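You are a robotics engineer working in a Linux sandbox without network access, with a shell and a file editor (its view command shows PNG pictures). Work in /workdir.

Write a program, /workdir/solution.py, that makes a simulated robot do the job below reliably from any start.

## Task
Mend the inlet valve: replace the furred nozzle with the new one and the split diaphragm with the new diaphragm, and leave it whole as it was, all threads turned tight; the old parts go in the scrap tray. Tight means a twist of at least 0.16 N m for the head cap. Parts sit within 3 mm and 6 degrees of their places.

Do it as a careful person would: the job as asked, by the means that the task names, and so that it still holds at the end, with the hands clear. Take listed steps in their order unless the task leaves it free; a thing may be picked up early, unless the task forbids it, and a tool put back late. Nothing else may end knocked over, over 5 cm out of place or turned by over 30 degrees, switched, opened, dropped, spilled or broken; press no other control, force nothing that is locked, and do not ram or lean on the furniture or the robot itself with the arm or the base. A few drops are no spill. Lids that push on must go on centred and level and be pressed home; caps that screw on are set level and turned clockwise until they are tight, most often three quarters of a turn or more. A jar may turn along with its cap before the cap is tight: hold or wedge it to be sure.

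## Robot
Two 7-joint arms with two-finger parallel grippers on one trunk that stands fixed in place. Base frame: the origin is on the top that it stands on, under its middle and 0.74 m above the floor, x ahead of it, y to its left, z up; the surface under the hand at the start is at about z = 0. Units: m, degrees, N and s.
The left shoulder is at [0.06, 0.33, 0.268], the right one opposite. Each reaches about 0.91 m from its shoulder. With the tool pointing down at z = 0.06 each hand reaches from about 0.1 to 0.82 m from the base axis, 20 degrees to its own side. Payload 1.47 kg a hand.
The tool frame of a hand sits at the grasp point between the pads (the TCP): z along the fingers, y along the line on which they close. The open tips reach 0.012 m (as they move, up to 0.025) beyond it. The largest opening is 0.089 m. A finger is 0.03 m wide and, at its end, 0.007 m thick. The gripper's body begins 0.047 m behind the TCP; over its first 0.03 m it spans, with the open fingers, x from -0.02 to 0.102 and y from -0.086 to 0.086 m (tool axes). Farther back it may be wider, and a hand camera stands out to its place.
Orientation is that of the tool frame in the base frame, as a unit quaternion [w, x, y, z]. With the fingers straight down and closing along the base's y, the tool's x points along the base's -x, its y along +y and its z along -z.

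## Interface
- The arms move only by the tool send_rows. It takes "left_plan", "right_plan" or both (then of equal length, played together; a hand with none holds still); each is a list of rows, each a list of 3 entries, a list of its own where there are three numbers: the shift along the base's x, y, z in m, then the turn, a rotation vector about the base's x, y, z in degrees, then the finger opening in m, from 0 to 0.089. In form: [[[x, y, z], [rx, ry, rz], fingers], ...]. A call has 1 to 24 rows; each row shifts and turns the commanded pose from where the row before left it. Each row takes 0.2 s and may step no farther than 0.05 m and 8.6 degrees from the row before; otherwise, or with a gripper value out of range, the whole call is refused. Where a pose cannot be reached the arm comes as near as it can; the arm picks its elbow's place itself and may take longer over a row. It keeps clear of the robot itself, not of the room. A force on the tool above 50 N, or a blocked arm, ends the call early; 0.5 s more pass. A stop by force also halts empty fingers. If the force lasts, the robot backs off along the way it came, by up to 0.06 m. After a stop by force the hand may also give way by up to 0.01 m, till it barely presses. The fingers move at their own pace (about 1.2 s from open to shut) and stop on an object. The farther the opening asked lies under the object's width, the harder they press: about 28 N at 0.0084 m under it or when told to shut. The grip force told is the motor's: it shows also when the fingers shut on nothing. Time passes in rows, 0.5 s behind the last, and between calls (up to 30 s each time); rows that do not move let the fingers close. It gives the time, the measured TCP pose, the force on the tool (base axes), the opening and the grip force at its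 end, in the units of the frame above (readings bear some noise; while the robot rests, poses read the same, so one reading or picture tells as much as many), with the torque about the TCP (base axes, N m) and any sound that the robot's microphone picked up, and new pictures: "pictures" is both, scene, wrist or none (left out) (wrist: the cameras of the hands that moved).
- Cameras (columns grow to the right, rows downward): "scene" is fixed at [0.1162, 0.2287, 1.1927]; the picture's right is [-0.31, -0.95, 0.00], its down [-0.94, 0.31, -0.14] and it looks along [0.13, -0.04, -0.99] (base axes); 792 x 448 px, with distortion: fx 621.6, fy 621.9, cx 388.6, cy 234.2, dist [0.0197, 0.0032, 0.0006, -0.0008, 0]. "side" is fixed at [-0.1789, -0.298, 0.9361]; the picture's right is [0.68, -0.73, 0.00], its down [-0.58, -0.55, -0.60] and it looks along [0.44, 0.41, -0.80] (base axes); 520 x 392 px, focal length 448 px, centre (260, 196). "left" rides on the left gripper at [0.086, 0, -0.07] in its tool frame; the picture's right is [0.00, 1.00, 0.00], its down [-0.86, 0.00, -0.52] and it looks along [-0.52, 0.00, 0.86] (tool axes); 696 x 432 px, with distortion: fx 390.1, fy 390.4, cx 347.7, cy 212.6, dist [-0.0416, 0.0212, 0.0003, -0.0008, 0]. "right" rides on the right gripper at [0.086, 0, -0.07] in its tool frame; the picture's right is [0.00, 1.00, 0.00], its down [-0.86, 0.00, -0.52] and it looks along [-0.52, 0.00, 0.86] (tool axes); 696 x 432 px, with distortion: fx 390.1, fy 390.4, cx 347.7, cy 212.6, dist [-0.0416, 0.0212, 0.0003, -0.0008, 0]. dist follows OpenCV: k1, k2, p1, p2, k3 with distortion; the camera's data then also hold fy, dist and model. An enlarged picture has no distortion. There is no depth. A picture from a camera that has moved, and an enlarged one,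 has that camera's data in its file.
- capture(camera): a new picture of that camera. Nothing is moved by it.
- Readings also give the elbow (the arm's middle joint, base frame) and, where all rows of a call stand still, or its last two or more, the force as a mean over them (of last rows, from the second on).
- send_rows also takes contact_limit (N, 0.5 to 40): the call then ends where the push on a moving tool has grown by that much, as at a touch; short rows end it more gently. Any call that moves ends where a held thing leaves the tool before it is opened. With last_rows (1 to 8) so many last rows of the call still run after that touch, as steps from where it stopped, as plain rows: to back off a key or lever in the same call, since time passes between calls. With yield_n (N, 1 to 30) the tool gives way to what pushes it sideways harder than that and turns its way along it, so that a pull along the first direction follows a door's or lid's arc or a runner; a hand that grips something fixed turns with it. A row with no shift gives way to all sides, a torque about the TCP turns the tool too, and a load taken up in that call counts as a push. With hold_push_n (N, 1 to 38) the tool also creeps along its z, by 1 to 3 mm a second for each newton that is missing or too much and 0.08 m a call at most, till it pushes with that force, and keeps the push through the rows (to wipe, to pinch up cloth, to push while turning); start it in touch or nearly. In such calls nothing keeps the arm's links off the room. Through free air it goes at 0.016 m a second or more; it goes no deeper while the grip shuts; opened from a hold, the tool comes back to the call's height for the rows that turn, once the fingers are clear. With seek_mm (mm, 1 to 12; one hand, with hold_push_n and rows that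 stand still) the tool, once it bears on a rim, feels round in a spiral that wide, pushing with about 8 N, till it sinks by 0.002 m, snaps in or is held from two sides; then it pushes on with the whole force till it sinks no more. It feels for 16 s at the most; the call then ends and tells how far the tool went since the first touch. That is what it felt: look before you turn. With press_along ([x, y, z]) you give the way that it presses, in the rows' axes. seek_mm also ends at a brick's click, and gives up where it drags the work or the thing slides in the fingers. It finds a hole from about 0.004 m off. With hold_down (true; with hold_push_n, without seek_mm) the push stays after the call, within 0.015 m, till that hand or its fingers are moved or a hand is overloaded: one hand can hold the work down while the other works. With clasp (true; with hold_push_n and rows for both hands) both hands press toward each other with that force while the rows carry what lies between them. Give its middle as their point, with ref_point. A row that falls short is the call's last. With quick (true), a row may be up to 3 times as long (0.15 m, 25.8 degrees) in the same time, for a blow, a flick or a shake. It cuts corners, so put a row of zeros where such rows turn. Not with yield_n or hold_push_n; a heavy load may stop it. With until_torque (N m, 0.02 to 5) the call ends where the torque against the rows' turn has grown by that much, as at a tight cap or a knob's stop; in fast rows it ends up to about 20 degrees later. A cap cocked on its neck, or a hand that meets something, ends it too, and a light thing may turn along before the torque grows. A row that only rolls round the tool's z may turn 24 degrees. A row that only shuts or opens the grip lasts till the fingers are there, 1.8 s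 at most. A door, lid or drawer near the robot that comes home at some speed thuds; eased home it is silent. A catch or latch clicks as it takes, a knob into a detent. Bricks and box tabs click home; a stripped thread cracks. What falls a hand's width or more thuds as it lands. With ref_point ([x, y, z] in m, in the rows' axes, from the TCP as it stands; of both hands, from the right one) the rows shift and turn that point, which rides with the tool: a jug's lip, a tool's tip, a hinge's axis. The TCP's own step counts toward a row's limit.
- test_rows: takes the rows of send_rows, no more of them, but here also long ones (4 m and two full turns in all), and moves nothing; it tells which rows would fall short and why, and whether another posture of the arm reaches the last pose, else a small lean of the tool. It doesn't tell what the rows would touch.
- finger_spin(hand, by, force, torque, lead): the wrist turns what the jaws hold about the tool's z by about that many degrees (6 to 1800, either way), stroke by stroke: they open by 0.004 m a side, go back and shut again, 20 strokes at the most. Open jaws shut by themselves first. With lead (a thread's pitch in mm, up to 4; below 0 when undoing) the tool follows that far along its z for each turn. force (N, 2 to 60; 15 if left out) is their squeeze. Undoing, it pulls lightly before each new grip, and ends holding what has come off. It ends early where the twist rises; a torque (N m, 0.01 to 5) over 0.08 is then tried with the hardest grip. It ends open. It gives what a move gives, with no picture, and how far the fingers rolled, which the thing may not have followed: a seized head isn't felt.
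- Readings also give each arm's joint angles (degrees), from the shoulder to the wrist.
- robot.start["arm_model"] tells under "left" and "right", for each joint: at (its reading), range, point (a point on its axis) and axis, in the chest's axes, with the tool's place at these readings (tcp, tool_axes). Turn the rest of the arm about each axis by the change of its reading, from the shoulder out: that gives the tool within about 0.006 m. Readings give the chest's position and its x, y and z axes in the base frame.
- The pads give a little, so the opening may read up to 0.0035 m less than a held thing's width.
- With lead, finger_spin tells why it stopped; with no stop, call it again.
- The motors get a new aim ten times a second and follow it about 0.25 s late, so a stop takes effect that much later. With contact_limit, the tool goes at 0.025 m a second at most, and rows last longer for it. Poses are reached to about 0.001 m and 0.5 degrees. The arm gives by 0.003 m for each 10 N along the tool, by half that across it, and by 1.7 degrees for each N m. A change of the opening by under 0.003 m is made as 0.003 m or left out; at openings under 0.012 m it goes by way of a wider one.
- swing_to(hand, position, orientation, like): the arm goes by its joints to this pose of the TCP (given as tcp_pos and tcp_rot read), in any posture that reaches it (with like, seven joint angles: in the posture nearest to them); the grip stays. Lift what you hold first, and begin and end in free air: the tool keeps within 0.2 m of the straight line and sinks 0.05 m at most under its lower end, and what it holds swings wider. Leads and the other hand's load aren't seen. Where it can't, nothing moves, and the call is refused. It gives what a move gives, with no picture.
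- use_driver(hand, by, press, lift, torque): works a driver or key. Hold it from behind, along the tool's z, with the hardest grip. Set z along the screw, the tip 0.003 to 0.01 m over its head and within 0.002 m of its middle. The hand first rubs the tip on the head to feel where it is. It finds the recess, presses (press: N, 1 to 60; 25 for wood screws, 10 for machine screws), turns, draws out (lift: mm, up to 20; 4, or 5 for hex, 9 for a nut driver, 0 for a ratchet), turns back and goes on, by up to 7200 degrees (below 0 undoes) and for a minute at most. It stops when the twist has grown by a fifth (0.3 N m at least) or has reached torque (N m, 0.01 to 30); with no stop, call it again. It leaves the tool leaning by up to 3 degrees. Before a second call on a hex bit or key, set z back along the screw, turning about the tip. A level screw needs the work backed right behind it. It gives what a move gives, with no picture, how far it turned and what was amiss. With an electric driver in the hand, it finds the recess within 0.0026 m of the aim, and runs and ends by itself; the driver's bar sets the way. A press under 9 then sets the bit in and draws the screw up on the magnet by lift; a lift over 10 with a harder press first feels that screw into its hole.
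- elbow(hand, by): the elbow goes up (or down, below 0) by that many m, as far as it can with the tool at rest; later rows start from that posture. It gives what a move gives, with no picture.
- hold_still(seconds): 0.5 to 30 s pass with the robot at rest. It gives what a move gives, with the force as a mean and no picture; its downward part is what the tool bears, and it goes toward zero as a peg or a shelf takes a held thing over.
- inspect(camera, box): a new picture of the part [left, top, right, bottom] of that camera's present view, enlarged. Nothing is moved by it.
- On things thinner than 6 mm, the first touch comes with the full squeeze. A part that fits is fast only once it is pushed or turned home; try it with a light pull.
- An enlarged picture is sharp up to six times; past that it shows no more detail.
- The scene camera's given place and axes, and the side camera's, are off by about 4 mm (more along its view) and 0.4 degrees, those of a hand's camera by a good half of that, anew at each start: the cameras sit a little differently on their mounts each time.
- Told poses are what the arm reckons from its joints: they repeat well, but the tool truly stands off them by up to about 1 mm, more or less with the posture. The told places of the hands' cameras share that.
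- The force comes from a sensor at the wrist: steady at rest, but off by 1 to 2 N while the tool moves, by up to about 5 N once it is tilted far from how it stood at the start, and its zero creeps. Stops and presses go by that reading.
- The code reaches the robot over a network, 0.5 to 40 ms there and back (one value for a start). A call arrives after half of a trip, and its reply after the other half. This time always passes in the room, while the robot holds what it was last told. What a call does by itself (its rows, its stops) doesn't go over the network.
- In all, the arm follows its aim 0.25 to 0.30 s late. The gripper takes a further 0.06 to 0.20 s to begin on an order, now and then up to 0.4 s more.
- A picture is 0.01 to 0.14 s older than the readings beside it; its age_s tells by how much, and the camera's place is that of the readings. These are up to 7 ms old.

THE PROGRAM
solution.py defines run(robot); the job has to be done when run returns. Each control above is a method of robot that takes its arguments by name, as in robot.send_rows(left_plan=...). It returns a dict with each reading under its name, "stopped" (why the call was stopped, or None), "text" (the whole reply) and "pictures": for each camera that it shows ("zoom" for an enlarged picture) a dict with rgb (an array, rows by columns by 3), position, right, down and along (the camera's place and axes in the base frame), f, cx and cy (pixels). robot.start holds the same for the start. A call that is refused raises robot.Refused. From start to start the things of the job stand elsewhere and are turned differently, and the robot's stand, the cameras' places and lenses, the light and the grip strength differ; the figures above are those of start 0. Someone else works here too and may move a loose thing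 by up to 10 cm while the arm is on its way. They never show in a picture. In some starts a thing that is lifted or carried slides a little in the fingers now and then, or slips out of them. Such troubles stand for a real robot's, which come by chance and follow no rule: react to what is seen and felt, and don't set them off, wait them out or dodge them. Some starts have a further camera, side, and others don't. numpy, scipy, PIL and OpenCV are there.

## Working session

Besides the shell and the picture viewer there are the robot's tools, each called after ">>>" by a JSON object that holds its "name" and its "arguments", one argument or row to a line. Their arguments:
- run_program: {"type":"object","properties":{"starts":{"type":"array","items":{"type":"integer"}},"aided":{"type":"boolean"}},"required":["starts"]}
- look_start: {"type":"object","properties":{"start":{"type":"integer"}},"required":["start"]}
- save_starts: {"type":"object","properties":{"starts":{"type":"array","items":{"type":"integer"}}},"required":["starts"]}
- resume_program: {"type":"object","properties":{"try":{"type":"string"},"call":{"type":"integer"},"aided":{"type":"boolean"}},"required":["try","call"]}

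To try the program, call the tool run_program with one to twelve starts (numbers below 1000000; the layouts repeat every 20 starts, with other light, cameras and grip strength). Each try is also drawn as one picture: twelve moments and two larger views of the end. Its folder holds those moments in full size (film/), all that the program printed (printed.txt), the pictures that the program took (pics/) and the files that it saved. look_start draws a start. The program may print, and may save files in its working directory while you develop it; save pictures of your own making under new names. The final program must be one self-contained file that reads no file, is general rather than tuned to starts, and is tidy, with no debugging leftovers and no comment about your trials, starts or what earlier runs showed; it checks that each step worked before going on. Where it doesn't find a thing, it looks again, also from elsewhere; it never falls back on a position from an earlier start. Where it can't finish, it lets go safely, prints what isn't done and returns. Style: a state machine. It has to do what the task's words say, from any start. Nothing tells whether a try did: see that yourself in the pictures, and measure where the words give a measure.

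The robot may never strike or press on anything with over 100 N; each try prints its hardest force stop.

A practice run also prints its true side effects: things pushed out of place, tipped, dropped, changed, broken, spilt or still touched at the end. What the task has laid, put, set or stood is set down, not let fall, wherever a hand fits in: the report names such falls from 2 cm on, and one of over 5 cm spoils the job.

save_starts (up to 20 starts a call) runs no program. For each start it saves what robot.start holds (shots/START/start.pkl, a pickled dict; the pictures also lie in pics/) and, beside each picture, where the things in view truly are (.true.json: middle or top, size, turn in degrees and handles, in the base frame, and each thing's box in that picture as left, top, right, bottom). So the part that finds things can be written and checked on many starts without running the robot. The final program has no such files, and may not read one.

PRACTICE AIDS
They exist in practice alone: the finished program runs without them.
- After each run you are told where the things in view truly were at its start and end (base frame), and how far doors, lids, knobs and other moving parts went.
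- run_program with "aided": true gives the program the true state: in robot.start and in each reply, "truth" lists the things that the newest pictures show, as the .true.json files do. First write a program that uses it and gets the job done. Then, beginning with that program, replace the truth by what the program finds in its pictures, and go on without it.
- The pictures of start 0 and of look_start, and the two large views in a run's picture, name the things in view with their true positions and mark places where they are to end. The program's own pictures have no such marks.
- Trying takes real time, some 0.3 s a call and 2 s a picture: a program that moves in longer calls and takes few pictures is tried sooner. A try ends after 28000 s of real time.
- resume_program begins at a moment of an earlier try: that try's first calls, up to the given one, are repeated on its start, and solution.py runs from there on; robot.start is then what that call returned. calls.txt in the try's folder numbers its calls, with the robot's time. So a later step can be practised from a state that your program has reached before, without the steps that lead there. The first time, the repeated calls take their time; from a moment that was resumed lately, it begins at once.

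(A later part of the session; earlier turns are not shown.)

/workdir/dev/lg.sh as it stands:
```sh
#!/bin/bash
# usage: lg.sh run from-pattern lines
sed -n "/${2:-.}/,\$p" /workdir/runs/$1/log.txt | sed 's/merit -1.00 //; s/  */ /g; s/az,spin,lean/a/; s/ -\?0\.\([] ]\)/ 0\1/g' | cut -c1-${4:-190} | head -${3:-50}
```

>>> {"name": "run_program", "arguments": {
  "starts": [62,69,72,73,74,75,76,77,78,79,84,85],
  "aided": true
}}

```text
start 62: the program ran to its end; ended at 1053 s after 475 calls; force stops 0; side effects: iv diaphragm old was dropped, not set down; picture: runs/024_start62/film.png
truly, at the start (base frame, m): new nozzle middle [0.34, 0.242, 0.014], turned 163.0 degrees; new diaphragm middle [0.337, 0.122, 0.011], turned 99.0 degrees; float arm middle [0.28, 0.027, 0.147], turned -90.0 degrees; pivot pin middle [0.277, 0.065, 0.177], turned -90.0 degrees; head cap middle [0.28, 0.125, 0.141], turned -90.0 degrees; scrap tray top [0.247, -0.257, 0.004], turned -81.0 degrees; leaflet middle [0.576, 0.427, 0.133], turned -84.0 degrees
truly, at the end (base frame, m): new nozzle middle [0.34, 0.242, 0.014], turned 163.0 degrees; seat ring middle [0.28, 0.125, 0.133], turned -90.0 degrees; new diaphragm middle [0.337, 0.122, 0.011], turned 99.0 degrees; float arm middle [0.358, -0.011, 0.027], turned -78.0 degrees; pivot pin middle [0.433, 0.057, 0.007], turned -60.0 degrees; head cap middle [0.371, 0.372, 0.029], turned 63.0 degrees; furred nozzle middle [0.28, 0.125, 0.127], turned -90.0 degrees; split diaphragm middle [0.289, 0.03, 0.015], turned -50.0 degrees; scrap tray top [0.247, -0.257, 0.004], turned -81.0 degrees
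] Could not put the float arm aside: no grip suits the float arm as it is.
[511] Could not put the split diaphragm in the scrap tray: no grip suits the split diaphragm as it is.
[511] Could not put the split diaphragm aside: no grip suits the split diaphragm as it is.
[511] Could not shove the split diaphragm into the open: no hand gets at the split diaphragm.
[559] Could not put the float arm aside: no grip suits the float arm as it is.
[594] Could not put the split diaphragm in the scrap tray: no grip suits the split diaphragm as it is.
[594] Could not put the split diaphragm aside: no grip suits the split diaphragm as it is.
[594] Could not shove the split diaphragm into the open: no hand gets at the split diaphragm.
[640] Could not put the float arm aside: no grip suits the float arm as it is.
[679] Could not put the split diaphragm in the scrap tray: no grip suits the split diaphragm as it is.
[679] Could not put the split diaphragm aside: no grip suits the split diaphragm as it is.
[679] Could not shove the split diaphragm into the open: no hand gets at the split diaphragm.
[722] Could not put the float arm aside: no grip suits the float arm as it is.
[762] Could not put the split diaphragm in the scrap tray: no grip suits the split diaphragm as it is.
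[762] Could not put the split diaphragm aside: no grip suits the split diaphragm as it is.
[762] Could not shove the split diaphragm into the open: no hand gets at the split diaphragm.
[830] Could not put the float arm aside: no grip suits the float arm as it is.
[866] Could not put the split diaphragm in the scrap tray: no grip suits the split diaphragm as it is.
[866] Could not put the split diaphragm aside: no grip suits the split diaphragm as it is.
[866] Could not shove the split diaphragm into the open: no hand gets at the split diaphragm.
[911] Could not put the float arm aside: no grip suits the float arm as it is.
[944] Could not put the split diaphragm in the scrap tray: no grip suits the split diaphragm as it is.
[944] Could not put the split diaphragm aside: no grip suits the split diaphragm as it is.
[944] Could not shove the split diaphragm into the open: no hand gets at the split diaphragm.
[1002] Could not put the float arm aside: no grip suits the float arm as it is.
[1053] Not done: put the furred nozzle in the scrap tray; put the split diaphragm in the scrap tray; fit the new nozzle; fit the new diaphragm; fit the head cap; fit the float arm; fit the pivot pin; tighten the head cap.

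start 69: the program ran to its end; ended at 857 s after 492 calls; force stops 0; side effects: none; picture: runs/024_start69/film.png
truly, at the start (base frame, m): new nozzle middle [0.105, -0.006, 0.014], turned 78.0 degrees; new diaphragm middle [0.143, -0.162, 0.007], turned 126.0 degrees; float arm middle [0.23, -0.123, 0.147], turned -90.0 degrees; pivot pin middle [0.227, -0.085, 0.177], turned -90.0 degrees; head cap middle [0.23, -0.025, 0.141], turned -90.0 degrees; scrap tray top [0.316, -0.355, 0.004], turned -100.0 degrees; scrap tray middle [0.316, -0.355, 0.015], turned -100.0 degrees
truly, at the end (base frame, m): new nozzle middle [0.23, -0.024, 0.127], turned 92.0 degrees; seat ring middle [0.231, -0.024, 0.133], turned -90.0 degrees; new diaphragm middle [0.389, -0.533, 0.009], turned 10.0 degrees; float arm middle [0.492, -0.346, 0.037], turned -72.0 degrees; pivot pin middle [0.326, 0.096, 0.007], turned 60.0 degrees; head cap middle [0.412, -0.153, 0.029], turned -119.0 degrees; furred nozzle middle [0.321, -0.393, 0.018], turned -165.0 degrees; split diaphragm middle [0.336, -0.322, 0.011], turned -164.0 degrees; scrap tray top [0.316, -0.355, 0.004], turned -100.0 degrees
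[158] Could not put the float arm aside: the float arm slipped out of the fingers.
[355] Could not put the split diaphragm in the scrap tray: the split diaphragm slipped out of the fingers.
[562] Could not fit the new diaphragm: the new diaphragm slipped out of the fingers.
[574] Could not fit the new diaphragm: no grip suits the new diaphragm as it is.
[629] Could not fit the new diaphragm: no grip suits the new diaphragm as it is.
[672] Could not fit the new diaphragm: no grip suits the new diaphragm as it is.
[708] Could not fit the new diaphragm: no grip suits the new diaphragm as it is.
[745] Could not fit the new diaphragm: no grip suits the new diaphragm as it is.
[781] Could not fit the new diaphragm: no grip suits the new diaphragm as it is.
[815] Could not fit the new diaphragm: no grip suits the new diaphragm as it is.
[857] Not done: fit the new diaphragm; fit the head cap; fit the float arm; fit the pivot pin; tighten the head cap.

start 72: the program ran to its end; ended at 849 s after 449 calls; force stops 0; side effects: iv nozzle old was dropped, not set down; picture: runs/024_start72/film.png
truly, at the start (base frame, m): new nozzle middle [0.39, 0.156, 0.014], turned -56.0 degrees; new diaphragm middle [0.325, 0.262, 0.007], turned 57.0 degrees; float arm middle [0.33, -0.123, 0.147], turned -90.0 degrees; pivot pin middle [0.327, -0.085, 0.177], turned -90.0 degrees; head cap middle [0.33, -0.025, 0.141], turned -90.0 degrees; scrap tray top [0.245, -0.323, 0.004], turned -64.0 degrees; leaflet middle [0.604, 0.179, 0.133], turned -74.0 degrees; spares block middle [0.305, 0.164, 0.009], turned -81.0 degrees; scrap tray middle [0.245, -0.323, 0.015], turned -64.0 degrees
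truly, at the end (base frame, m): seat ring middle [0.33, -0.025, 0.133], turned -71.0 degrees; new diaphragm middle [0.329, -0.026, 0.148], turned 23.0 degrees; float arm middle [0.394, -0.159, 0.027], turned -90.0 degrees; pivot pin middle [0.477, -0.049, 0.007], turned -150.0 degrees; head cap middle [0.559, -0.177, 0.026], turned -30.0 degrees; furred nozzle middle [0.24, -0.286, 0.018], turned -121.0 degrees; split diaphragm middle [0.271, -0.351, 0.011], turned -136.0 degrees; scrap tray top [0.246, -0.324, 0.004], turned -64.0 degrees; leaflet middle [0.604, 0.179, 0.133], turned -74.0 degrees; scrap tray middle [0.246, -0.324, 0.015], turned -64.0 degrees; spares block middle [0.305, 0.164, 0.009], turned -81.0 degrees
[157] Could not put the float arm aside: the float arm slipped out of the fingers.
[402] Could not put the seat ring aside: the seat ring slipped out of the fingers.
[455] Could not put the furred nozzle in the scrap tray: the furred nozzle slipped out of the fingers.
[612] Could not fit the head cap: the head cap slipped out of the fingers.
[736] Could not fit the head cap: no grip suits the head cap as it is.
[787] Could not fit the head cap: no clear path for the right hand.
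[787] Could not fit the head cap: no clear path for the right hand.
[787] Could not fit the head cap: no clear path for the right hand.
[818] Could not shove the head cap into the open: no clear path for the right hand.
[818] Could not fit the head cap: no clear path for the right hand.
[818] Could not fit the head cap: no clear path for the right hand.
[818] Could not fit the head cap: no clear path for the right hand.
[849] Could not shove the head cap into the open: no clear path for the right hand.
[849] Not done: fit the head cap; fit the float arm; fit the pivot pin; tighten the head cap.

start 73: the program ran to its end; ended at 1054 s after 625 calls; force stops 0; side effects: none; picture: runs/024_start73/film.png
truly, at the start (base frame, m): new nozzle middle [0.17, 0.235, 0.014], turned 127.0 degrees; new diaphragm middle [0.276, 0.351, 0.007], turned -123.0 degrees; float arm middle [0.23, 0.027, 0.147], turned -90.0 degrees; pivot pin middle [0.227, 0.065, 0.177], turned -90.0 degrees; head cap middle [0.23, 0.125, 0.141], turned -90.0 degrees; scrap tray top [0.15, -0.177, 0.004], turned -98.0 degrees; leaflet middle [0.51, 0.272, 0.133], turned -104.0 degrees
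truly, at the end (base frame, m): new nozzle middle [0.231, 0.125, 0.127], turned -11.0 degrees; new diaphragm middle [0.231, 0.124, 0.148], turned -170.0 degrees; float arm middle [0.231, 0.027, 0.147], turned -90.0 degrees; pivot pin middle [0.227, 0.065, 0.177], turned -91.0 degrees; head cap middle [0.23, 0.125, 0.142], turned 16.0 degrees; furred nozzle middle [0.136, -0.175, 0.018], turned -75.0 degrees; split diaphragm middle [0.166, -0.144, 0.011], turned -152.0 degrees; scrap tray top [0.15, -0.177, 0.004], turned -98.0 degrees
[324] Could not put the head cap aside: the head cap slipped out of the fingers.
[497] Could not fit the new nozzle: the new nozzle slipped out of the fingers.
[509] Could not fit the new nozzle: no grip suits the new nozzle as it is.
[570] Could not fit the new nozzle: no grip suits the new nozzle as it is.
[939] Could not fit the float arm: the float arm slipped out of the fingers.
[1054] The valve is mended.

start 74: the program ran to its end; ended at 1150 s after 662 calls; force stops 0; side effects: none; picture: runs/024_start74/film.png
truly, at the start (base frame, m): new nozzle middle [0.253, 0.295, 0.014], turned -1.0 degrees; new diaphragm middle [0.322, 0.289, 0.007], turned -84.0 degrees; float arm middle [0.28, -0.073, 0.147], turned -90.0 degrees; pivot pin middle [0.277, -0.035, 0.177], turned -90.0 degrees; head cap middle [0.28, 0.025, 0.141], turned -90.0 degrees; scrap tray top [0.38, -0.358, 0.004], turned -113.0 degrees; leaflet middle [0.52, 0.212, 0.133], turned -92.0 degrees; scrap tray middle [0.38, -0.358, 0.015], turned -113.0 degrees
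truly, at the end (base frame, m): new nozzle middle [0.28, 0.025, 0.127], turned -46.0 degrees; new diaphragm middle [0.281, 0.025, 0.148], turned 117.0 degrees; float arm middle [0.28, -0.073, 0.147], turned -90.0 degrees; pivot pin middle [0.277, -0.035, 0.177], turned -92.0 degrees; head cap middle [0.28, 0.025, 0.142], turned -82.0 degrees; furred nozzle middle [0.404, -0.328, 0.018], turned -151.0 degrees; split diaphragm middle [0.378, -0.395, 0.011], turned -165.0 degrees; scrap tray top [0.38, -0.358, 0.004], turned -113.0 degrees
[497] Could not fit the seat ring: the seat ring slipped out of the fingers.
[575] Could not fit the new diaphragm: the new diaphragm slipped out of the fingers.
[586] Could not fit the new diaphragm: no grip suits the new diaphragm as it is.
[634] Could not put the new diaphragm aside: the new diaphragm is not where it was.
[647] Could not fit the new diaphragm: no grip suits the new diaphragm as it is.
[723] Could not put the new diaphragm aside: the new diaphragm is not where it was.
[737] Could not fit the new diaphragm: no grip suits the new diaphragm as it is.
[1150] The valve is mended.

start 75: the program ran to its end; ended at 1247 s after 674 calls; force stops 0; side effects: none; picture: runs/024_start75/film.png
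truly, at the start (base frame, m): new nozzle middle [0.379, 0.112, 0.014], turned 91.0 degrees; new diaphragm middle [0.393, 0.244, 0.007], turned -108.0 degrees; float arm middle [0.33, -0.073, 0.147], turned -90.0 degrees; pivot pin middle [0.327, -0.035, 0.177], turned -90.0 degrees; head cap middle [0.33, 0.025, 0.141], turned -90.0 degrees; scrap tray top [0.318, -0.342, 0.004], turned -77.0 degrees; scrap tray middle [0.318, -0.342, 0.015], turned -77.0 degrees
truly, at the end (base frame, m): new nozzle middle [0.33, 0.026, 0.127], turned 70.0 degrees; seat ring middle [0.33, 0.025, 0.133], turned -100.0 degrees; new diaphragm middle [0.473, -0.175, 0.009], turned 57.0 degrees; float arm middle [0.411, 0.434, 0.037], turned -165.0 degrees; pivot pin middle [0.479, -0.048, 0.007], turned -151.0 degrees; head cap middle [0.305, 0.512, 0.029], turned -8.0 degrees; furred nozzle middle [0.322, -0.304, 0.018], turned -150.0 degrees; split diaphragm middle [0.337, -0.374, 0.011], turned -165.0 degrees; scrap tray top [0.318, -0.342, 0.004], turned -77.0 degrees
[320] Could not put the head cap aside: the head cap slipped out of the fingers.
[450] Could not fit the new nozzle: the fingers did not close on the new nozzle.
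[462] Could not fit the new nozzle: no grip suits the new nozzle as it is.
[508] Could not put the new nozzle aside: the new nozzle slipped out of the fingers.
[575] Could not fit the new nozzle: no grip suits the new nozzle as it is.
[652] Could not fit the seat ring: the seat ring slipped out of the fingers.
[715] Could not find the seat ring: no clear path for the left hand.
[787] Could not fit the seat ring: no grip suits the seat ring as it is.
[834] Could not put the seat ring aside: the seat ring is not where it was.
[922] Could not fit the new diaphragm: the new diaphragm slipped out of the fingers.
[936] Could not fit the new diaphragm: no grip suits the new diaphragm as it is.
[982] Could not fit the new diaphragm: no grip suits the new diaphragm as it is.
[1024] Could not fit the new diaphragm: no grip suits the new diaphragm as it is.
[1058] Could not fit the new diaphragm: no grip suits the new diaphragm as it is.
[1094] Could not fit the new diaphragm: no grip suits the new diaphragm as it is.
[1129] Could not fit the new diaphragm: no grip suits the new diaphragm as it is.
[1164] Could not put the new diaphragm aside: the new diaphragm is not where it was.
[1177] Could not fit the new diaphragm: no grip suits the new diaphragm as it is.
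[1247] Not done: fit the new diaphragm; fit the head cap; fit the float arm; fit the pivot pin; tighten the head cap.

start 76: the program ran to its end; ended at 3027 s after 1958 calls; force stops 0; side effects: none; picture: runs/024_start76/film.png
truly, at the start (base frame, m): new nozzle middle [0.262, 0.3, 0.014], turned -91.0 degrees; new diaphragm middle [0.341, 0.244, 0.007], turned -128.0 degrees; float arm middle [0.28, -0.073, 0.147], turned -90.0 degrees; pivot pin middle [0.277, -0.035, 0.177], turned -90.0 degrees; head cap middle [0.28, 0.025, 0.141], turned -90.0 degrees; scrap tray top [0.217, -0.304, 0.004], turned -117.0 degrees; leaflet middle [0.542, 0.215, 0.133], turned -110.0 degrees; scrap tray middle [0.217, -0.304, 0.015], turned -117.0 degrees; spares block middle [0.233, 0.2, 0.009], turned -63.0 degrees
truly, at the end (base frame, m): new nozzle middle [0.28, 0.025, 0.127], turned -136.0 degrees; seat ring middle [0.28, 0.025, 0.133], turned -105.0 degrees; new diaphragm middle [0.28, 0.025, 0.151], turned 6.0 degrees; float arm middle [0.475, -0.196, 0.037], turned -135.0 degrees; pivot pin middle [0.432, -0.072, 0.007], turned -120.0 degrees; head cap middle [0.369, -0.385, 0.029], turned 171.0 degrees; furred nozzle middle [0.211, -0.341, 0.018], turned 174.0 degrees; split diaphragm middle [0.244, -0.277, 0.011], turned -135.0 degrees; scrap tray top [0.217, -0.304, 0.004], turned -117.0 degrees
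[379] Could not put the seat ring aside: the seat ring slipped out of the fingers.
[537] Could not fit the new diaphragm: the new diaphragm slipped out of the fingers.
[570] Could not fit the new diaphragm: no grip suits the new diaphragm as it is.
[612] Could not fit the new diaphragm: no grip suits the new diaphragm as it is.
[718] Could not fit the head cap: the head cap slipped out of the fingers.
[734] Could not fit the head cap: no grip suits the head cap as it is.
[734] Could not put the head cap aside: no grip suits the head cap as it is.
[800] Could not fit the head cap: no grip suits the head cap as it is.
[1045] Could not tighten the head cap: the cap sticks before it is down.
[1373] Could not tighten the head cap: the cap sticks before it is down.
[1757] Could not tighten the head cap: the cap sticks before it is down.
[2084] Could not tighten the head cap: the cap sticks before it is down.
[2236] Could not put the new diaphragm aside: the fingers met something on their way round the new diaphragm.
[2244] Could not put the new diaphragm aside: the fingers met something on their way round the new diaphragm.
[2252] Could not put the new diaphragm aside: the fingers met something on their way round the new diaphragm.
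[2260] Could not put the new diaphragm aside: the fingers met something on their way round the new diaphragm.
[2268] Could not put the new diaphragm aside: the fingers met something on their way round the new diaphragm.
[2276] Could not put the new diaphragm aside: the fingers met something on their way round the new diaphragm.
[2284] Could not put the new diaphragm aside: the fingers met something on their way round the new diaphragm.
[2541] Could not tighten the head cap: the cap sticks before it is down.
[2867] Could not tighten the head cap: the cap sticks before it is down.
[3020] Could not put the new diaphragm aside: the fingers met something on their way round the new diaphragm.
[3027] Not done: fit the head cap; fit the float arm; fit the pivot pin; tighten the head cap.

start 77: the program ran to its end; ended at 1228 s after 703 calls; force stops 0; side effects: none; picture: runs/024_start77/film.png
truly, at the start (base frame, m): new nozzle middle [0.134, 0.126, 0.014], turned -147.0 degrees; new diaphragm middle [0.301, 0.294, 0.007], turned 46.0 degrees; float arm middle [0.28, -0.073, 0.147], turned -90.0 degrees; pivot pin middle [0.277, -0.035, 0.177], turned -90.0 degrees; head cap middle [0.28, 0.025, 0.141], turned -90.0 degrees; scrap tray top [0.201, -0.323, 0.004], turned -100.0 degrees; leaflet middle [0.586, 0.215, 0.133], turned -84.0 degrees; scrap tray middle [0.201, -0.323, 0.015], turned -100.0 degrees; spares block middle [0.148, 0.066, 0.009], turned -119.0 degrees
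truly, at the end (base frame, m): new nozzle middle [0.279, 0.025, 0.127], turned -177.0 degrees; new diaphragm middle [0.279, 0.025, 0.148], turned 108.0 degrees; float arm middle [0.281, -0.073, 0.147], turned -89.0 degrees; pivot pin middle [0.277, -0.035, 0.177], turned -95.0 degrees; head cap middle [0.28, 0.025, 0.142], turned -50.0 degrees; furred nozzle middle [0.207, -0.36, 0.018], turned 150.0 degrees; split diaphragm middle [0.22, -0.289, 0.011], turned -80.0 degrees; scrap tray top [0.201, -0.323, 0.004], turned -100.0 degrees
[320] Could not put the head cap aside: the head cap slipped out of the fingers.
[545] Could not fit the new diaphragm: the new diaphragm slipped out of the fingers.
[598] Could not fit the new diaphragm: no grip suits the new diaphragm as it is.
[664] Could not fit the new diaphragm: the fingers did not close on the new diaphragm.
[707] Could not fit the head cap: no grip suits the head cap as it is.
[707] Could not put the head cap aside: no grip suits the head cap as it is.
[707] Could not shove the head cap into the open: no hand gets at the head cap.
[742] Could not fit the head cap: no grip suits the head cap as it is.
[742] Could not put the head cap aside: no grip suits the head cap as it is.
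[742] Could not shove the head cap into the open: no hand gets at the head cap.
[784] Could not fit the head cap: no grip suits the head cap as it is.
[851] Could not fit the head cap: the right hand cannot reach its goal.
[1228] The valve is mended.

start 78: the program ran to its end; ended at 917 s after 546 calls; force stops 0; side effects: none; picture: runs/024_start78/film.png
truly, at the start (base frame, m): new nozzle middle [0.37, 0.326, 0.014], turned 31.0 degrees; new diaphragm middle [0.285, 0.27, 0.025], turned 18.0 degrees; float arm middle [0.33, 0.027, 0.147], turned -90.0 degrees; pivot pin middle [0.327, 0.065, 0.177], turned -90.0 degrees; head cap middle [0.33, 0.125, 0.141], turned -90.0 degrees; scrap tray top [0.253, -0.196, 0.004], turned -127.0 degrees; leaflet middle [0.58, 0.381, 0.133], turned -75.0 degrees; spares block middle [0.266, 0.246, 0.009], turned -63.0 degrees
truly, at the end (base frame, m): new nozzle middle [0.329, 0.124, 0.127], turned -13.0 degrees; new diaphragm middle [0.33, 0.124, 0.148], turned 3.0 degrees; float arm middle [0.33, 0.027, 0.147], turned -90.0 degrees; pivot pin middle [0.327, 0.065, 0.177], turned 88.0 degrees; head cap middle [0.33, 0.125, 0.142], turned -82.0 degrees; furred nozzle middle [0.242, -0.23, 0.018], turned 0.0 degrees; split diaphragm middle [0.284, -0.175, 0.011], turned -112.0 degrees; scrap tray top [0.253, -0.196, 0.004], turned -127.0 degrees
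[118] Could not put the pivot pin aside: the pivot pin slipped out of the fingers.
[354] Could not put the split diaphragm in the scrap tray: the split diaphragm slipped out of the fingers.
[411] Could not put the seat ring aside: the seat ring slipped out of the fingers.
[917] The valve is mended.

start 79: the program ran to its end; ended at 1262 s after 801 calls; force stops 0; side effects: none; picture: runs/024_start79/film.png
truly, at the start (base frame, m): new nozzle middle [0.306, 0.115, 0.014], turned -74.0 degrees; new diaphragm middle [0.132, 0.028, 0.016], turned 163.0 degrees; float arm middle [0.23, -0.173, 0.147], turned -90.0 degrees; pivot pin middle [0.227, -0.135, 0.177], turned -90.0 degrees; head cap middle [0.23, -0.075, 0.141], turned -90.0 degrees; scrap tray top [0.221, -0.437, 0.004], turned -79.0 degrees; leaflet middle [0.552, 0.084, 0.133], turned -91.0 degrees
truly, at the end (base frame, m): new nozzle middle [0.23, -0.075, 0.127], turned -134.0 degrees; new diaphragm middle [0.23, -0.075, 0.148], turned 168.0 degrees; float arm middle [0.23, -0.173, 0.147], turned -90.0 degrees; pivot pin middle [0.227, -0.135, 0.177], turned -88.0 degrees; head cap middle [0.23, -0.075, 0.142], turned 117.0 degrees; furred nozzle middle [0.227, -0.4, 0.018], turned -162.0 degrees; split diaphragm middle [0.24, -0.471, 0.011], turned 165.0 degrees; scrap tray top [0.221, -0.437, 0.004], turned -79.0 degrees
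[164] Could not put the float arm aside: the float arm slipped out of the fingers.
[330] Could not put the head cap aside: the head cap slipped out of the fingers.
[434] Could not put the furred nozzle in the scrap tray: the furred nozzle slipped out of the fingers.
[485] Could not put the furred nozzle in the scrap tray: no grip suits the furred nozzle as it is.
[485] Could not put the furred nozzle aside: no grip suits the furred nozzle as it is.
[688] Could not fit the head cap: no grip suits the head cap as it is.
[1017] Could not fit the float arm: no grip suits the float arm as it is.
[1110] Could not fit the pivot pin: the pivot pin slipped out of the fingers.
[1262] The valve is mended.

start 84: the program ran to its end; ended at 909 s after 555 calls; force stops 0; side effects: none; picture: runs/024_start84/film.png
truly, at the start (base frame, m): new nozzle middle [0.454, -0.153, 0.014], turned -139.0 degrees; new diaphragm middle [0.386, 0.153, 0.007], turned 53.0 degrees; float arm middle [0.33, -0.173, 0.147], turned -90.0 degrees; pivot pin middle [0.327, -0.135, 0.177], turned -90.0 degrees; head cap middle [0.33, -0.075, 0.141], turned -90.0 degrees; scrap tray top [0.246, -0.447, 0.004], turned -55.0 degrees; scrap tray middle [0.246, -0.447, 0.015], turned -55.0 degrees
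truly, at the end (base frame, m): new nozzle middle [0.329, -0.075, 0.127], turned -76.0 degrees; new diaphragm middle [0.331, -0.074, 0.148], turned 37.0 degrees; float arm middle [0.331, -0.173, 0.147], turned -90.0 degrees; pivot pin middle [0.327, -0.135, 0.177], turned 107.0 degrees; head cap middle [0.33, -0.075, 0.142], turned 116.0 degrees; furred nozzle middle [0.237, -0.454, 0.018], turned -165.0 degrees; split diaphragm middle [0.277, -0.47, 0.011], turned -165.0 degrees; scrap tray top [0.246, -0.447, 0.004], turned -55.0 degrees
[110] Could not put the pivot pin aside: the pivot pin slipped out of the fingers.
[153] Could not put the float arm aside: the float arm slipped out of the fingers.
[332] Could not put the head cap aside: the head cap slipped out of the fingers.
[410] Could not put the seat ring aside: the seat ring slipped out of the fingers.
[807] Could not fit the pivot pin: no grip suits the pivot pin as it is.
[807] Could not put the pivot pin aside: no grip suits the pivot pin as it is.
[909] The valve is mended.

start 85: the program ran to its end; ended at 982 s after 595 calls; force stops 0; side effects: none; picture: runs/024_start85/film.png
truly, at the start (base frame, m): new nozzle middle [0.251, 0.089, 0.014], turned 165.0 degrees; new diaphragm middle [0.416, 0.256, 0.007], turned 127.0 degrees; float arm middle [0.33, 0.077, 0.147], turned -90.0 degrees; pivot pin middle [0.327, 0.115, 0.177], turned -90.0 degrees; head cap middle [0.33, 0.175, 0.141], turned -90.0 degrees; scrap tray top [0.242, -0.195, 0.004], turned -125.0 degrees
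truly, at the end (base frame, m): new nozzle middle [0.33, 0.175, 0.127], turned -68.0 degrees; float arm middle [0.33, 0.077, 0.147], turned -90.0 degrees; pivot pin middle [0.327, 0.115, 0.177], turned -101.0 degrees; head cap middle [0.33, 0.175, 0.142], turned -97.0 degrees; furred nozzle middle [0.233, -0.229, 0.018], turned 1.0 degrees; split diaphragm middle [0.273, -0.17, 0.011], turned -1.0 degrees; scrap tray top [0.242, -0.195, 0.004], turned -125.0 degrees
[842] Could not fit the pivot pin: the pivot pin slipped out of the fingers.
[982] The valve is mended.
```

```bash
cd /workdir; F='DROP\|examined\|choose.*cost\|place\|sight_load\|seated\|closed\|feel'; dev/lg.sh 024_start69 "DROP new dia" 400 250 | grep "$F" | sed 's/^ *[0-9.]* c[0-9]* [0-9]*s //; s/new diaphragm //; s/#[0-9]*\.\..*\] err/err/; s/share.*err/err/; s/F.*//' | head -24; echo; dev/lg.sh 024_start76 "DROP new dia" 400 300 | grep "$F" | sed 's/^ *[0-9.]* c[0-9]* [0-9]*s //; s/new diaphragm //;  s/share.*err/err/; s/F.*//' | head -24
```

```text
DROP at [ 157.9 -137.4 214.3] row 8/14
examined True err [ 1.1 0.8 -0.5] tilt 180/180 yaw -0.0|75/109.0
choose right p=[ 160.5 -102.6 29.4] a=[ 66. 99. -15. -2.] hold [ 7.3 0 21.8] pitch 165 w32 cost 2.7
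choose right p=[ 153.7 -100.8 32.2] a=[ 68. 97. -15. -2.] hold [ 1.3 0 26.3] pitch 165 w32 cost 2.6
closed w=27.6 
place right p=[ 387.3 -545.8 30.9] a=[-33. 108. 28. 9.] tilt 135
sight_load #159 sup 0.58 err [ 0.2 -0.4 -1.1] tilt 135/135 yaw -83.9|75/9.0
feel True left [ 0 -0.4 8.3] 
choose right p=[ 393.1 -526.5 32. ] a=[-31. -76. -58. -14.] hold [-16.8 0 17.1] pitch 75 w32 cost 4.2
closed w=27.6 
place right p=[ 392.7 -525.8 32. ] a=[-30. -75. -58. -16.] tilt 135
sight_load #162 sup 0.61 err [1.2 2.1 0.6] tilt 135/134 yaw -84.0|75/9.0 
feel True left [0.7 0.2 5.8] 
choose right p=[ 392.4 -526.2 32. ] a=[-31. -73. -57. -18.] hold [-16.8 0 17.1] pitch 75 w32 cost 4.3
closed w=27.6 
place right p=[ 392.7 -525.8 32. ] a=[-30. -75. -58. -16.] tilt 135
sight_load #165 sup 0.78 err [0.5 1.2 0.2] tilt 135/135 yaw -84.2|75/10.0
feel True left [-0.6 0 3.8] 
choose right p=[ 392.7 -525.2 32. ] a=[-30. -75. -58. -16.] hold [-16.8 0 17.1] pitch 75 w32 cost 4.2
closed w=27.6 
place right p=[ 392.6 -525.8 32. ] a=[-30. -75. -58. -16.] tilt 135
sight_load #168 sup 0.80 err [ 1.7 1.2 -0.1] tilt 135/134 yaw -84.5|75/8.0 
feel True left [0.2 0.3 5.7] 
choose right p=[ 392.5 -525.6 32. ] a=[-30. -75. -58. -15.] hold [-16.8 0 17.1] pitch 75 w32 cost 4.2

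DROP at [339.7 244.2 190.3] row 6/15
examined 
examined True #162.. 135:0.62 135:0.61 135:0.61 135:0.61 135:0.62 135:0.31 165:0.12 3:0.12 [14 fits, best 0.62] err [-1. 0.7 -0.2] tilt 135/134 yaw 152.4|-28/-12.0 (old 17)
choose left p=[334.9 160.3 29.3] a=[-32. 4. 0 -0.] hold [ 3.5 0 20.5] pitch 135 w32 cost 0.8
choose left p=[334.9 160.3 29.3] a=[-32. 4. 0 -0.] hold [ 3.5 0 20.5] pitch 135 w32 cost 0.2
closed w=27.7 
place left p=[370.9 353.4 29.3] a=[ 4. -109. 0 0.] tilt 135
sight_load #177 sup 0.71 err [ 30.7 191.8 34.7] tilt 135/134 yaw 75.0|-105/-12.0 (old 29) 
feel True left [-0.2 0.1 6.1] 
choose left p=[367.6 343.2 32. ] a=[ 2. 73. 57. -18.] hold [-16.8 0 17.1] pitch 75 w32 cost 3.8
closed w=27.7 
place left p=[392.5 350. 30.8] a=[ 3. -3. 1. 25.] tilt 50
sight_load #180 sup 0.73 err [ 30.5 192. 48.9] tilt 50/134 yaw 179.8|180/-12.0 (old 48) 
examined True #181.. 0:0.92 0:0.91 0:0.91 0:0.93 0:0.92 179:0.27 152:0.15 140:0.12 134:0.10 156:0.16 [15 fits, best 0.99] err [ 0.3 -0.3 -0.5] tilt 0/0 yaw -49.6|-50/-12.0
choose left p=[391.3 350.7 29.9] a=[ 4. -4. 0 0.] hold [-0. 0 23.4] pitch 0 w12 cost 0.1
closed w=10.3 
place left p=[279.7 24.7 170.9] a=[-54. -1. 0 -0.] tilt 0
sight_load #198 sup 0.67 err [ 0.5 -0.5 -0.3] tilt 0/0 yaw -104.8|164/-67.0 (old 2) 
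feel True left [ 0.5 -0.1 6.2] 
seated True askew 1.1 #199 sup 0.86 merit 0.86 host 0.71/0.86 off [-0.7 1.6] [-0.7 1.5] err [-0.9 1.1 -3.5] tilt 0/0 yaw -0.1|0/-67.0
choose head cap right p=[ 369.8 -385. 31.8] a=[-10. -5. 0 0.] hold [-0. 0 2.2] pitch 0 w51 cost 0.6
closed head cap w=50.9 
place right p=[279.8 24.6 154.2] a=[58. 2. 0 0.] tilt 0
DROP head cap at [ 367.4 -122.1 248.9] row 18/25
```

```bash
cd /workdir; grep "seat ring" runs/024_start76/log.txt | grep -v "==\|PRINT\|stage\|closed" | sed 's/^ *[0-9.]* c[0-9]* *[0-9]*s *//; s/  */ /g; s/seat ring //; s/moved.*\] err/err/' | cut -c1-230 | head -12; echo; grep -h "examined seat ring True" runs/02[034]_*/log.txt | sed 's/.*True #[0-9]*.. //; s/\[[0-9]* fits.*tilt/ tilt/; s/yaw.*|/hd /' | cut -c1-170; echo; dev/lg.sh 024_start72 "DROP head cap" 100 220 | grep "examined\|choose.*cost\|place\|feel\|closed\|PRINT\|==" | sed 's/^ *[0-9.]* c[0-9]* [0-9]*s //; s/#[0-9]*\.\..*\] err/err/' | head -18
```

```text
choose right p=[280.1 25.4 152.4] az,spin,lean=[58. 2. -0. 0.] hold [-0. 0. 19.4] pitch 0 w39 cost 0.9
sight_seat #65 sup 0.81 share 0.93 merit -1.00 moved [-0.8 -0.1 0. 0. 0. 0. ] valve err [-0.7 0.3] yaw -0.09
DROP at [278.9 25.4 186.1] row 1/23
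seated False #66 sup 0.21 merit 0.04 host 0.86/0.58 off [-0.4 2.7] [0.5 2.1] err [-124.2 64.4 122. ] tilt 0/180 yaw -0.1|0/-161.0 (old 1)
examine [323.3 2.1 186. ]
examined False #68.. 90:0.12 90:0.26 90:0.19 90:0.16 90:0.24 179:0.12 7:0.09 [31 fits, best 0.37] err [-80.7 39.1 175. ] tilt 0/180 yaw -7.2|123/-161.0 (old 1)
examine [403.9 -37.5 11. ]
examined True #99.. 152:0.49 28:0.46 28:0.46 154:0.52 163:0.55 0:0.61 179:0.51 93:0.06 90:0.22 79:0.07 83:0.07 [13 fits, best 0.61] err [-0.1 0.7 0. ] tilt 0/180 yaw -0.0|75/-161.0
choose left p=[403.9 -36.3 30.4] az,spin,lean=[-47. 2. -0. -0.] hold [ 0. -0. 19.4] pitch 0 w39 cost 0.0
sight_loose #122 sup 0.58 share 1.00 merit 0.53 err [-0.6 -0.1 0. ] tilt 0/180 yaw 0.0|75/-161.0
sight_seat #123 sup 0.79 share 0.84 merit -1.00 moved [-0.4 0.5 0. 0. 0. 0. ] valve err [-0.3 -0.3] yaw -0.09
sight_load #124 sup 0.50 share 1.00 merit -1.00 err [-0.5 -0.3 2.1] tilt 3/180 yaw -15.1|-62/-176.0 | CHANGED from err [-0.5 -0.4 -0. ] tilt 0/180 yaw -15.1|144/-176.0

1:0.64 179:0.93 179:0.93 179:0.93 179:0.93 77:0.28 92:0.28 err [0.4 0.1 0. ] tilt 180/180 hd 126/-170.0
12:0.42 172:0.56 170:0.53 158:0.45 3:0.52 1:0.59 179:0.83 79:0.24 98:0.26 err [-0.   0.4  0. ] tilt 180/180 hd -118/93.0
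0:0.91 0:0.91 175:0.76 177:0.75 0:0.91 179:0.85 87:0.29 98:0.35 err [-0.4  0.6  0. ] tilt 0/0 hd -92/-66.0
158:0.56 161:0.60 17:0.60 159:0.57 168:0.59 83:0.46 93:0.45 0:0.88 179:0.81 err [0.7 0.  0. ] tilt 0/0 hd 88/-91.0
0:0.90 179:0.79 180:0.88 0:0.90 0:0.90 0:0.90 180:0.87 81:0.35 106:0.40 err [ 0.2 -0.6  0. ] tilt 0/0 hd -28/-122.0
1:0.91 1:0.90 1:0.90 1:0.91 179:0.82 1:0.90 179:0.82 111:0.43 86:0.35 err [0.1 0.1 0. ] tilt 0/0 hd -42/-98.0
41:0.28 130:0.28 141:0.30 52:0.26 40:0.29 4:0.57 171:0.40 88:0.09 90:0.16 err [1.3 0.4 2.3] tilt 4/0 hd -121/-143.0
92:0.31 92:0.27 91:0.76 95:0.56 88:0.25 10:0.33 166:0.35 err [-0.5  0.  -0.5] tilt 90/90 hd 137/47.0
180:0.90 0:0.92 0:0.91 0:0.92 180:0.89 180:0.90 0:0.91 77:0.09 99:0.11 101:0.12 89:0.07  tilt 0/0 hd 153/-176.0
50:0.37 130:0.33 54:0.32 126:0.09 48:0.36 0:0.94 180:0.86 102:0.06 85:0.05 102:0.08 90:0.16  tilt 0/0 hd -161/-73.0
0:0.89 180:0.87 180:0.88 0:0.89 0:0.89 0:0.89 180:0.88 93:0.09 78:0.07 80:0.08 100:0.09  tilt 0/0 hd -61/-122.0
0:0.91 180:0.86 180:0.86 180:0.85 180:0.86 95:0.13 92:0.15 93:0.15 97:0.14  tilt 0/0 hd -97/-120.0
180:0.88 180:0.89 0:0.90 0:0.91 0:0.90 0:0.91 180:0.88 93:0.08 86:0.08 93:0.08 91:0.09  tilt 0/0 hd 142/-152.0
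180:0.92 180:0.92 180:0.93 0:0.66 180:0.92 0:0.64 180:0.92 93:0.08 81:0.08 78:0.07 95:0.08  tilt 180/180 hd 132/151.0
90:0.79 90:0.63 101:0.56 90:0.63 100:0.56 90:0.52 90:0.80 173:0.32 2:0.30  tilt 90/90 hd 92/1.0
152:0.49 28:0.46 28:0.46 154:0.52 163:0.55 0:0.61 179:0.51 93:0.06 90:0.22 79:0.07 83:0.07  tilt 0/180 hd 75/-161.0
146:0.59 30:0.18 145:0.17 28:0.16 152:0.57 0:0.92 180:0.92 83:0.11 92:0.12 92:0.11 93:0.11  tilt 0/0 hd 177/-116.0
0:0.89 180:0.84 180:0.84 180:0.84 0:0.90 78:0.10 81:0.08 105:0.12 103:0.12  tilt 0/0 hd -29/-135.0

PRINT Could not fit the head cap: the head cap slipped out of the fingers.
== FIND head cap
examined head cap False err [-338.2 106.5 225.9] tilt 0/134 yaw 0.7|-41/-168.0
examined head cap False err [-338.2 106.5 225.9] tilt 0/134 yaw 0.7|-41/-168.0
examined head cap False err [-338.2 106.5 225.9] tilt 0/134 yaw 0.7|-41/-168.0
examined head cap True err [0.4 0.7 1.7] tilt 134/134 yaw -119.5|48/-168.0
== FIT head cap
PRINT Could not fit the head cap: no grip suits the head cap as it is.
== PUT_ASIDE head cap
choose head cap right p=[ 651.9 -142.1 47.9] a=[ 18. 40. -18. 5.] hold [ 9.6 0 21.8] pitch 120 w51 cost 2.2
choose head cap right p=[ 657.7 -141. 40.9] a=[ 18. -149. -7. 12.] hold [-3.6 0 15.8] pitch 120 w51 cost 4.2
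closed head cap w=50.7 F=[-0.2 -1.3 -0.2]
place right p=[ 565.7 -166.1 37.2] a=[ 18. 44. -16. 26.] tilt 90
feel True left [0.1 0.1 7.5] F [ 0.3 -2.3 -1.1] right p=[ 565.8 -166. 38.7] a=[ 18. 44. -15. 27.]
== FIT head cap
choose head cap right p=[ 558.8 -175.9 34.9] a=[ 17. 41. 30. -34.] hold [-7.8 0 5.4] pitch 45 w51 cost 3.3
PRINT Could not fit the head cap: no clear path for the right hand.
== FIT head cap
```

```bash
cd /workdir; ls; wc -l src/*.py; cat dev/mk.sh; ls runs | tail -5
```

```text
dev
pics
runs
shots
solution.py
src
start0
   286 src/p1_geometry.py
   233 src/p2_models.py
   296 src/p3_vision.py
   235 src/p4_arm.py
   286 src/p5_plan.py
   328 src/p6_bench.py
   498 src/p7_job.py
  2162 total
#!/bin/bash
cd /workdir; cat src/p[1-9]*.py > solution.py; [ "$1" = final ] || cat dev/tail.py $1 >> solution.py; python3 -c "import ast;ast.parse(open('solution.py').read())"
024_start77
024_start78
024_start79
024_start84
024_start85
```

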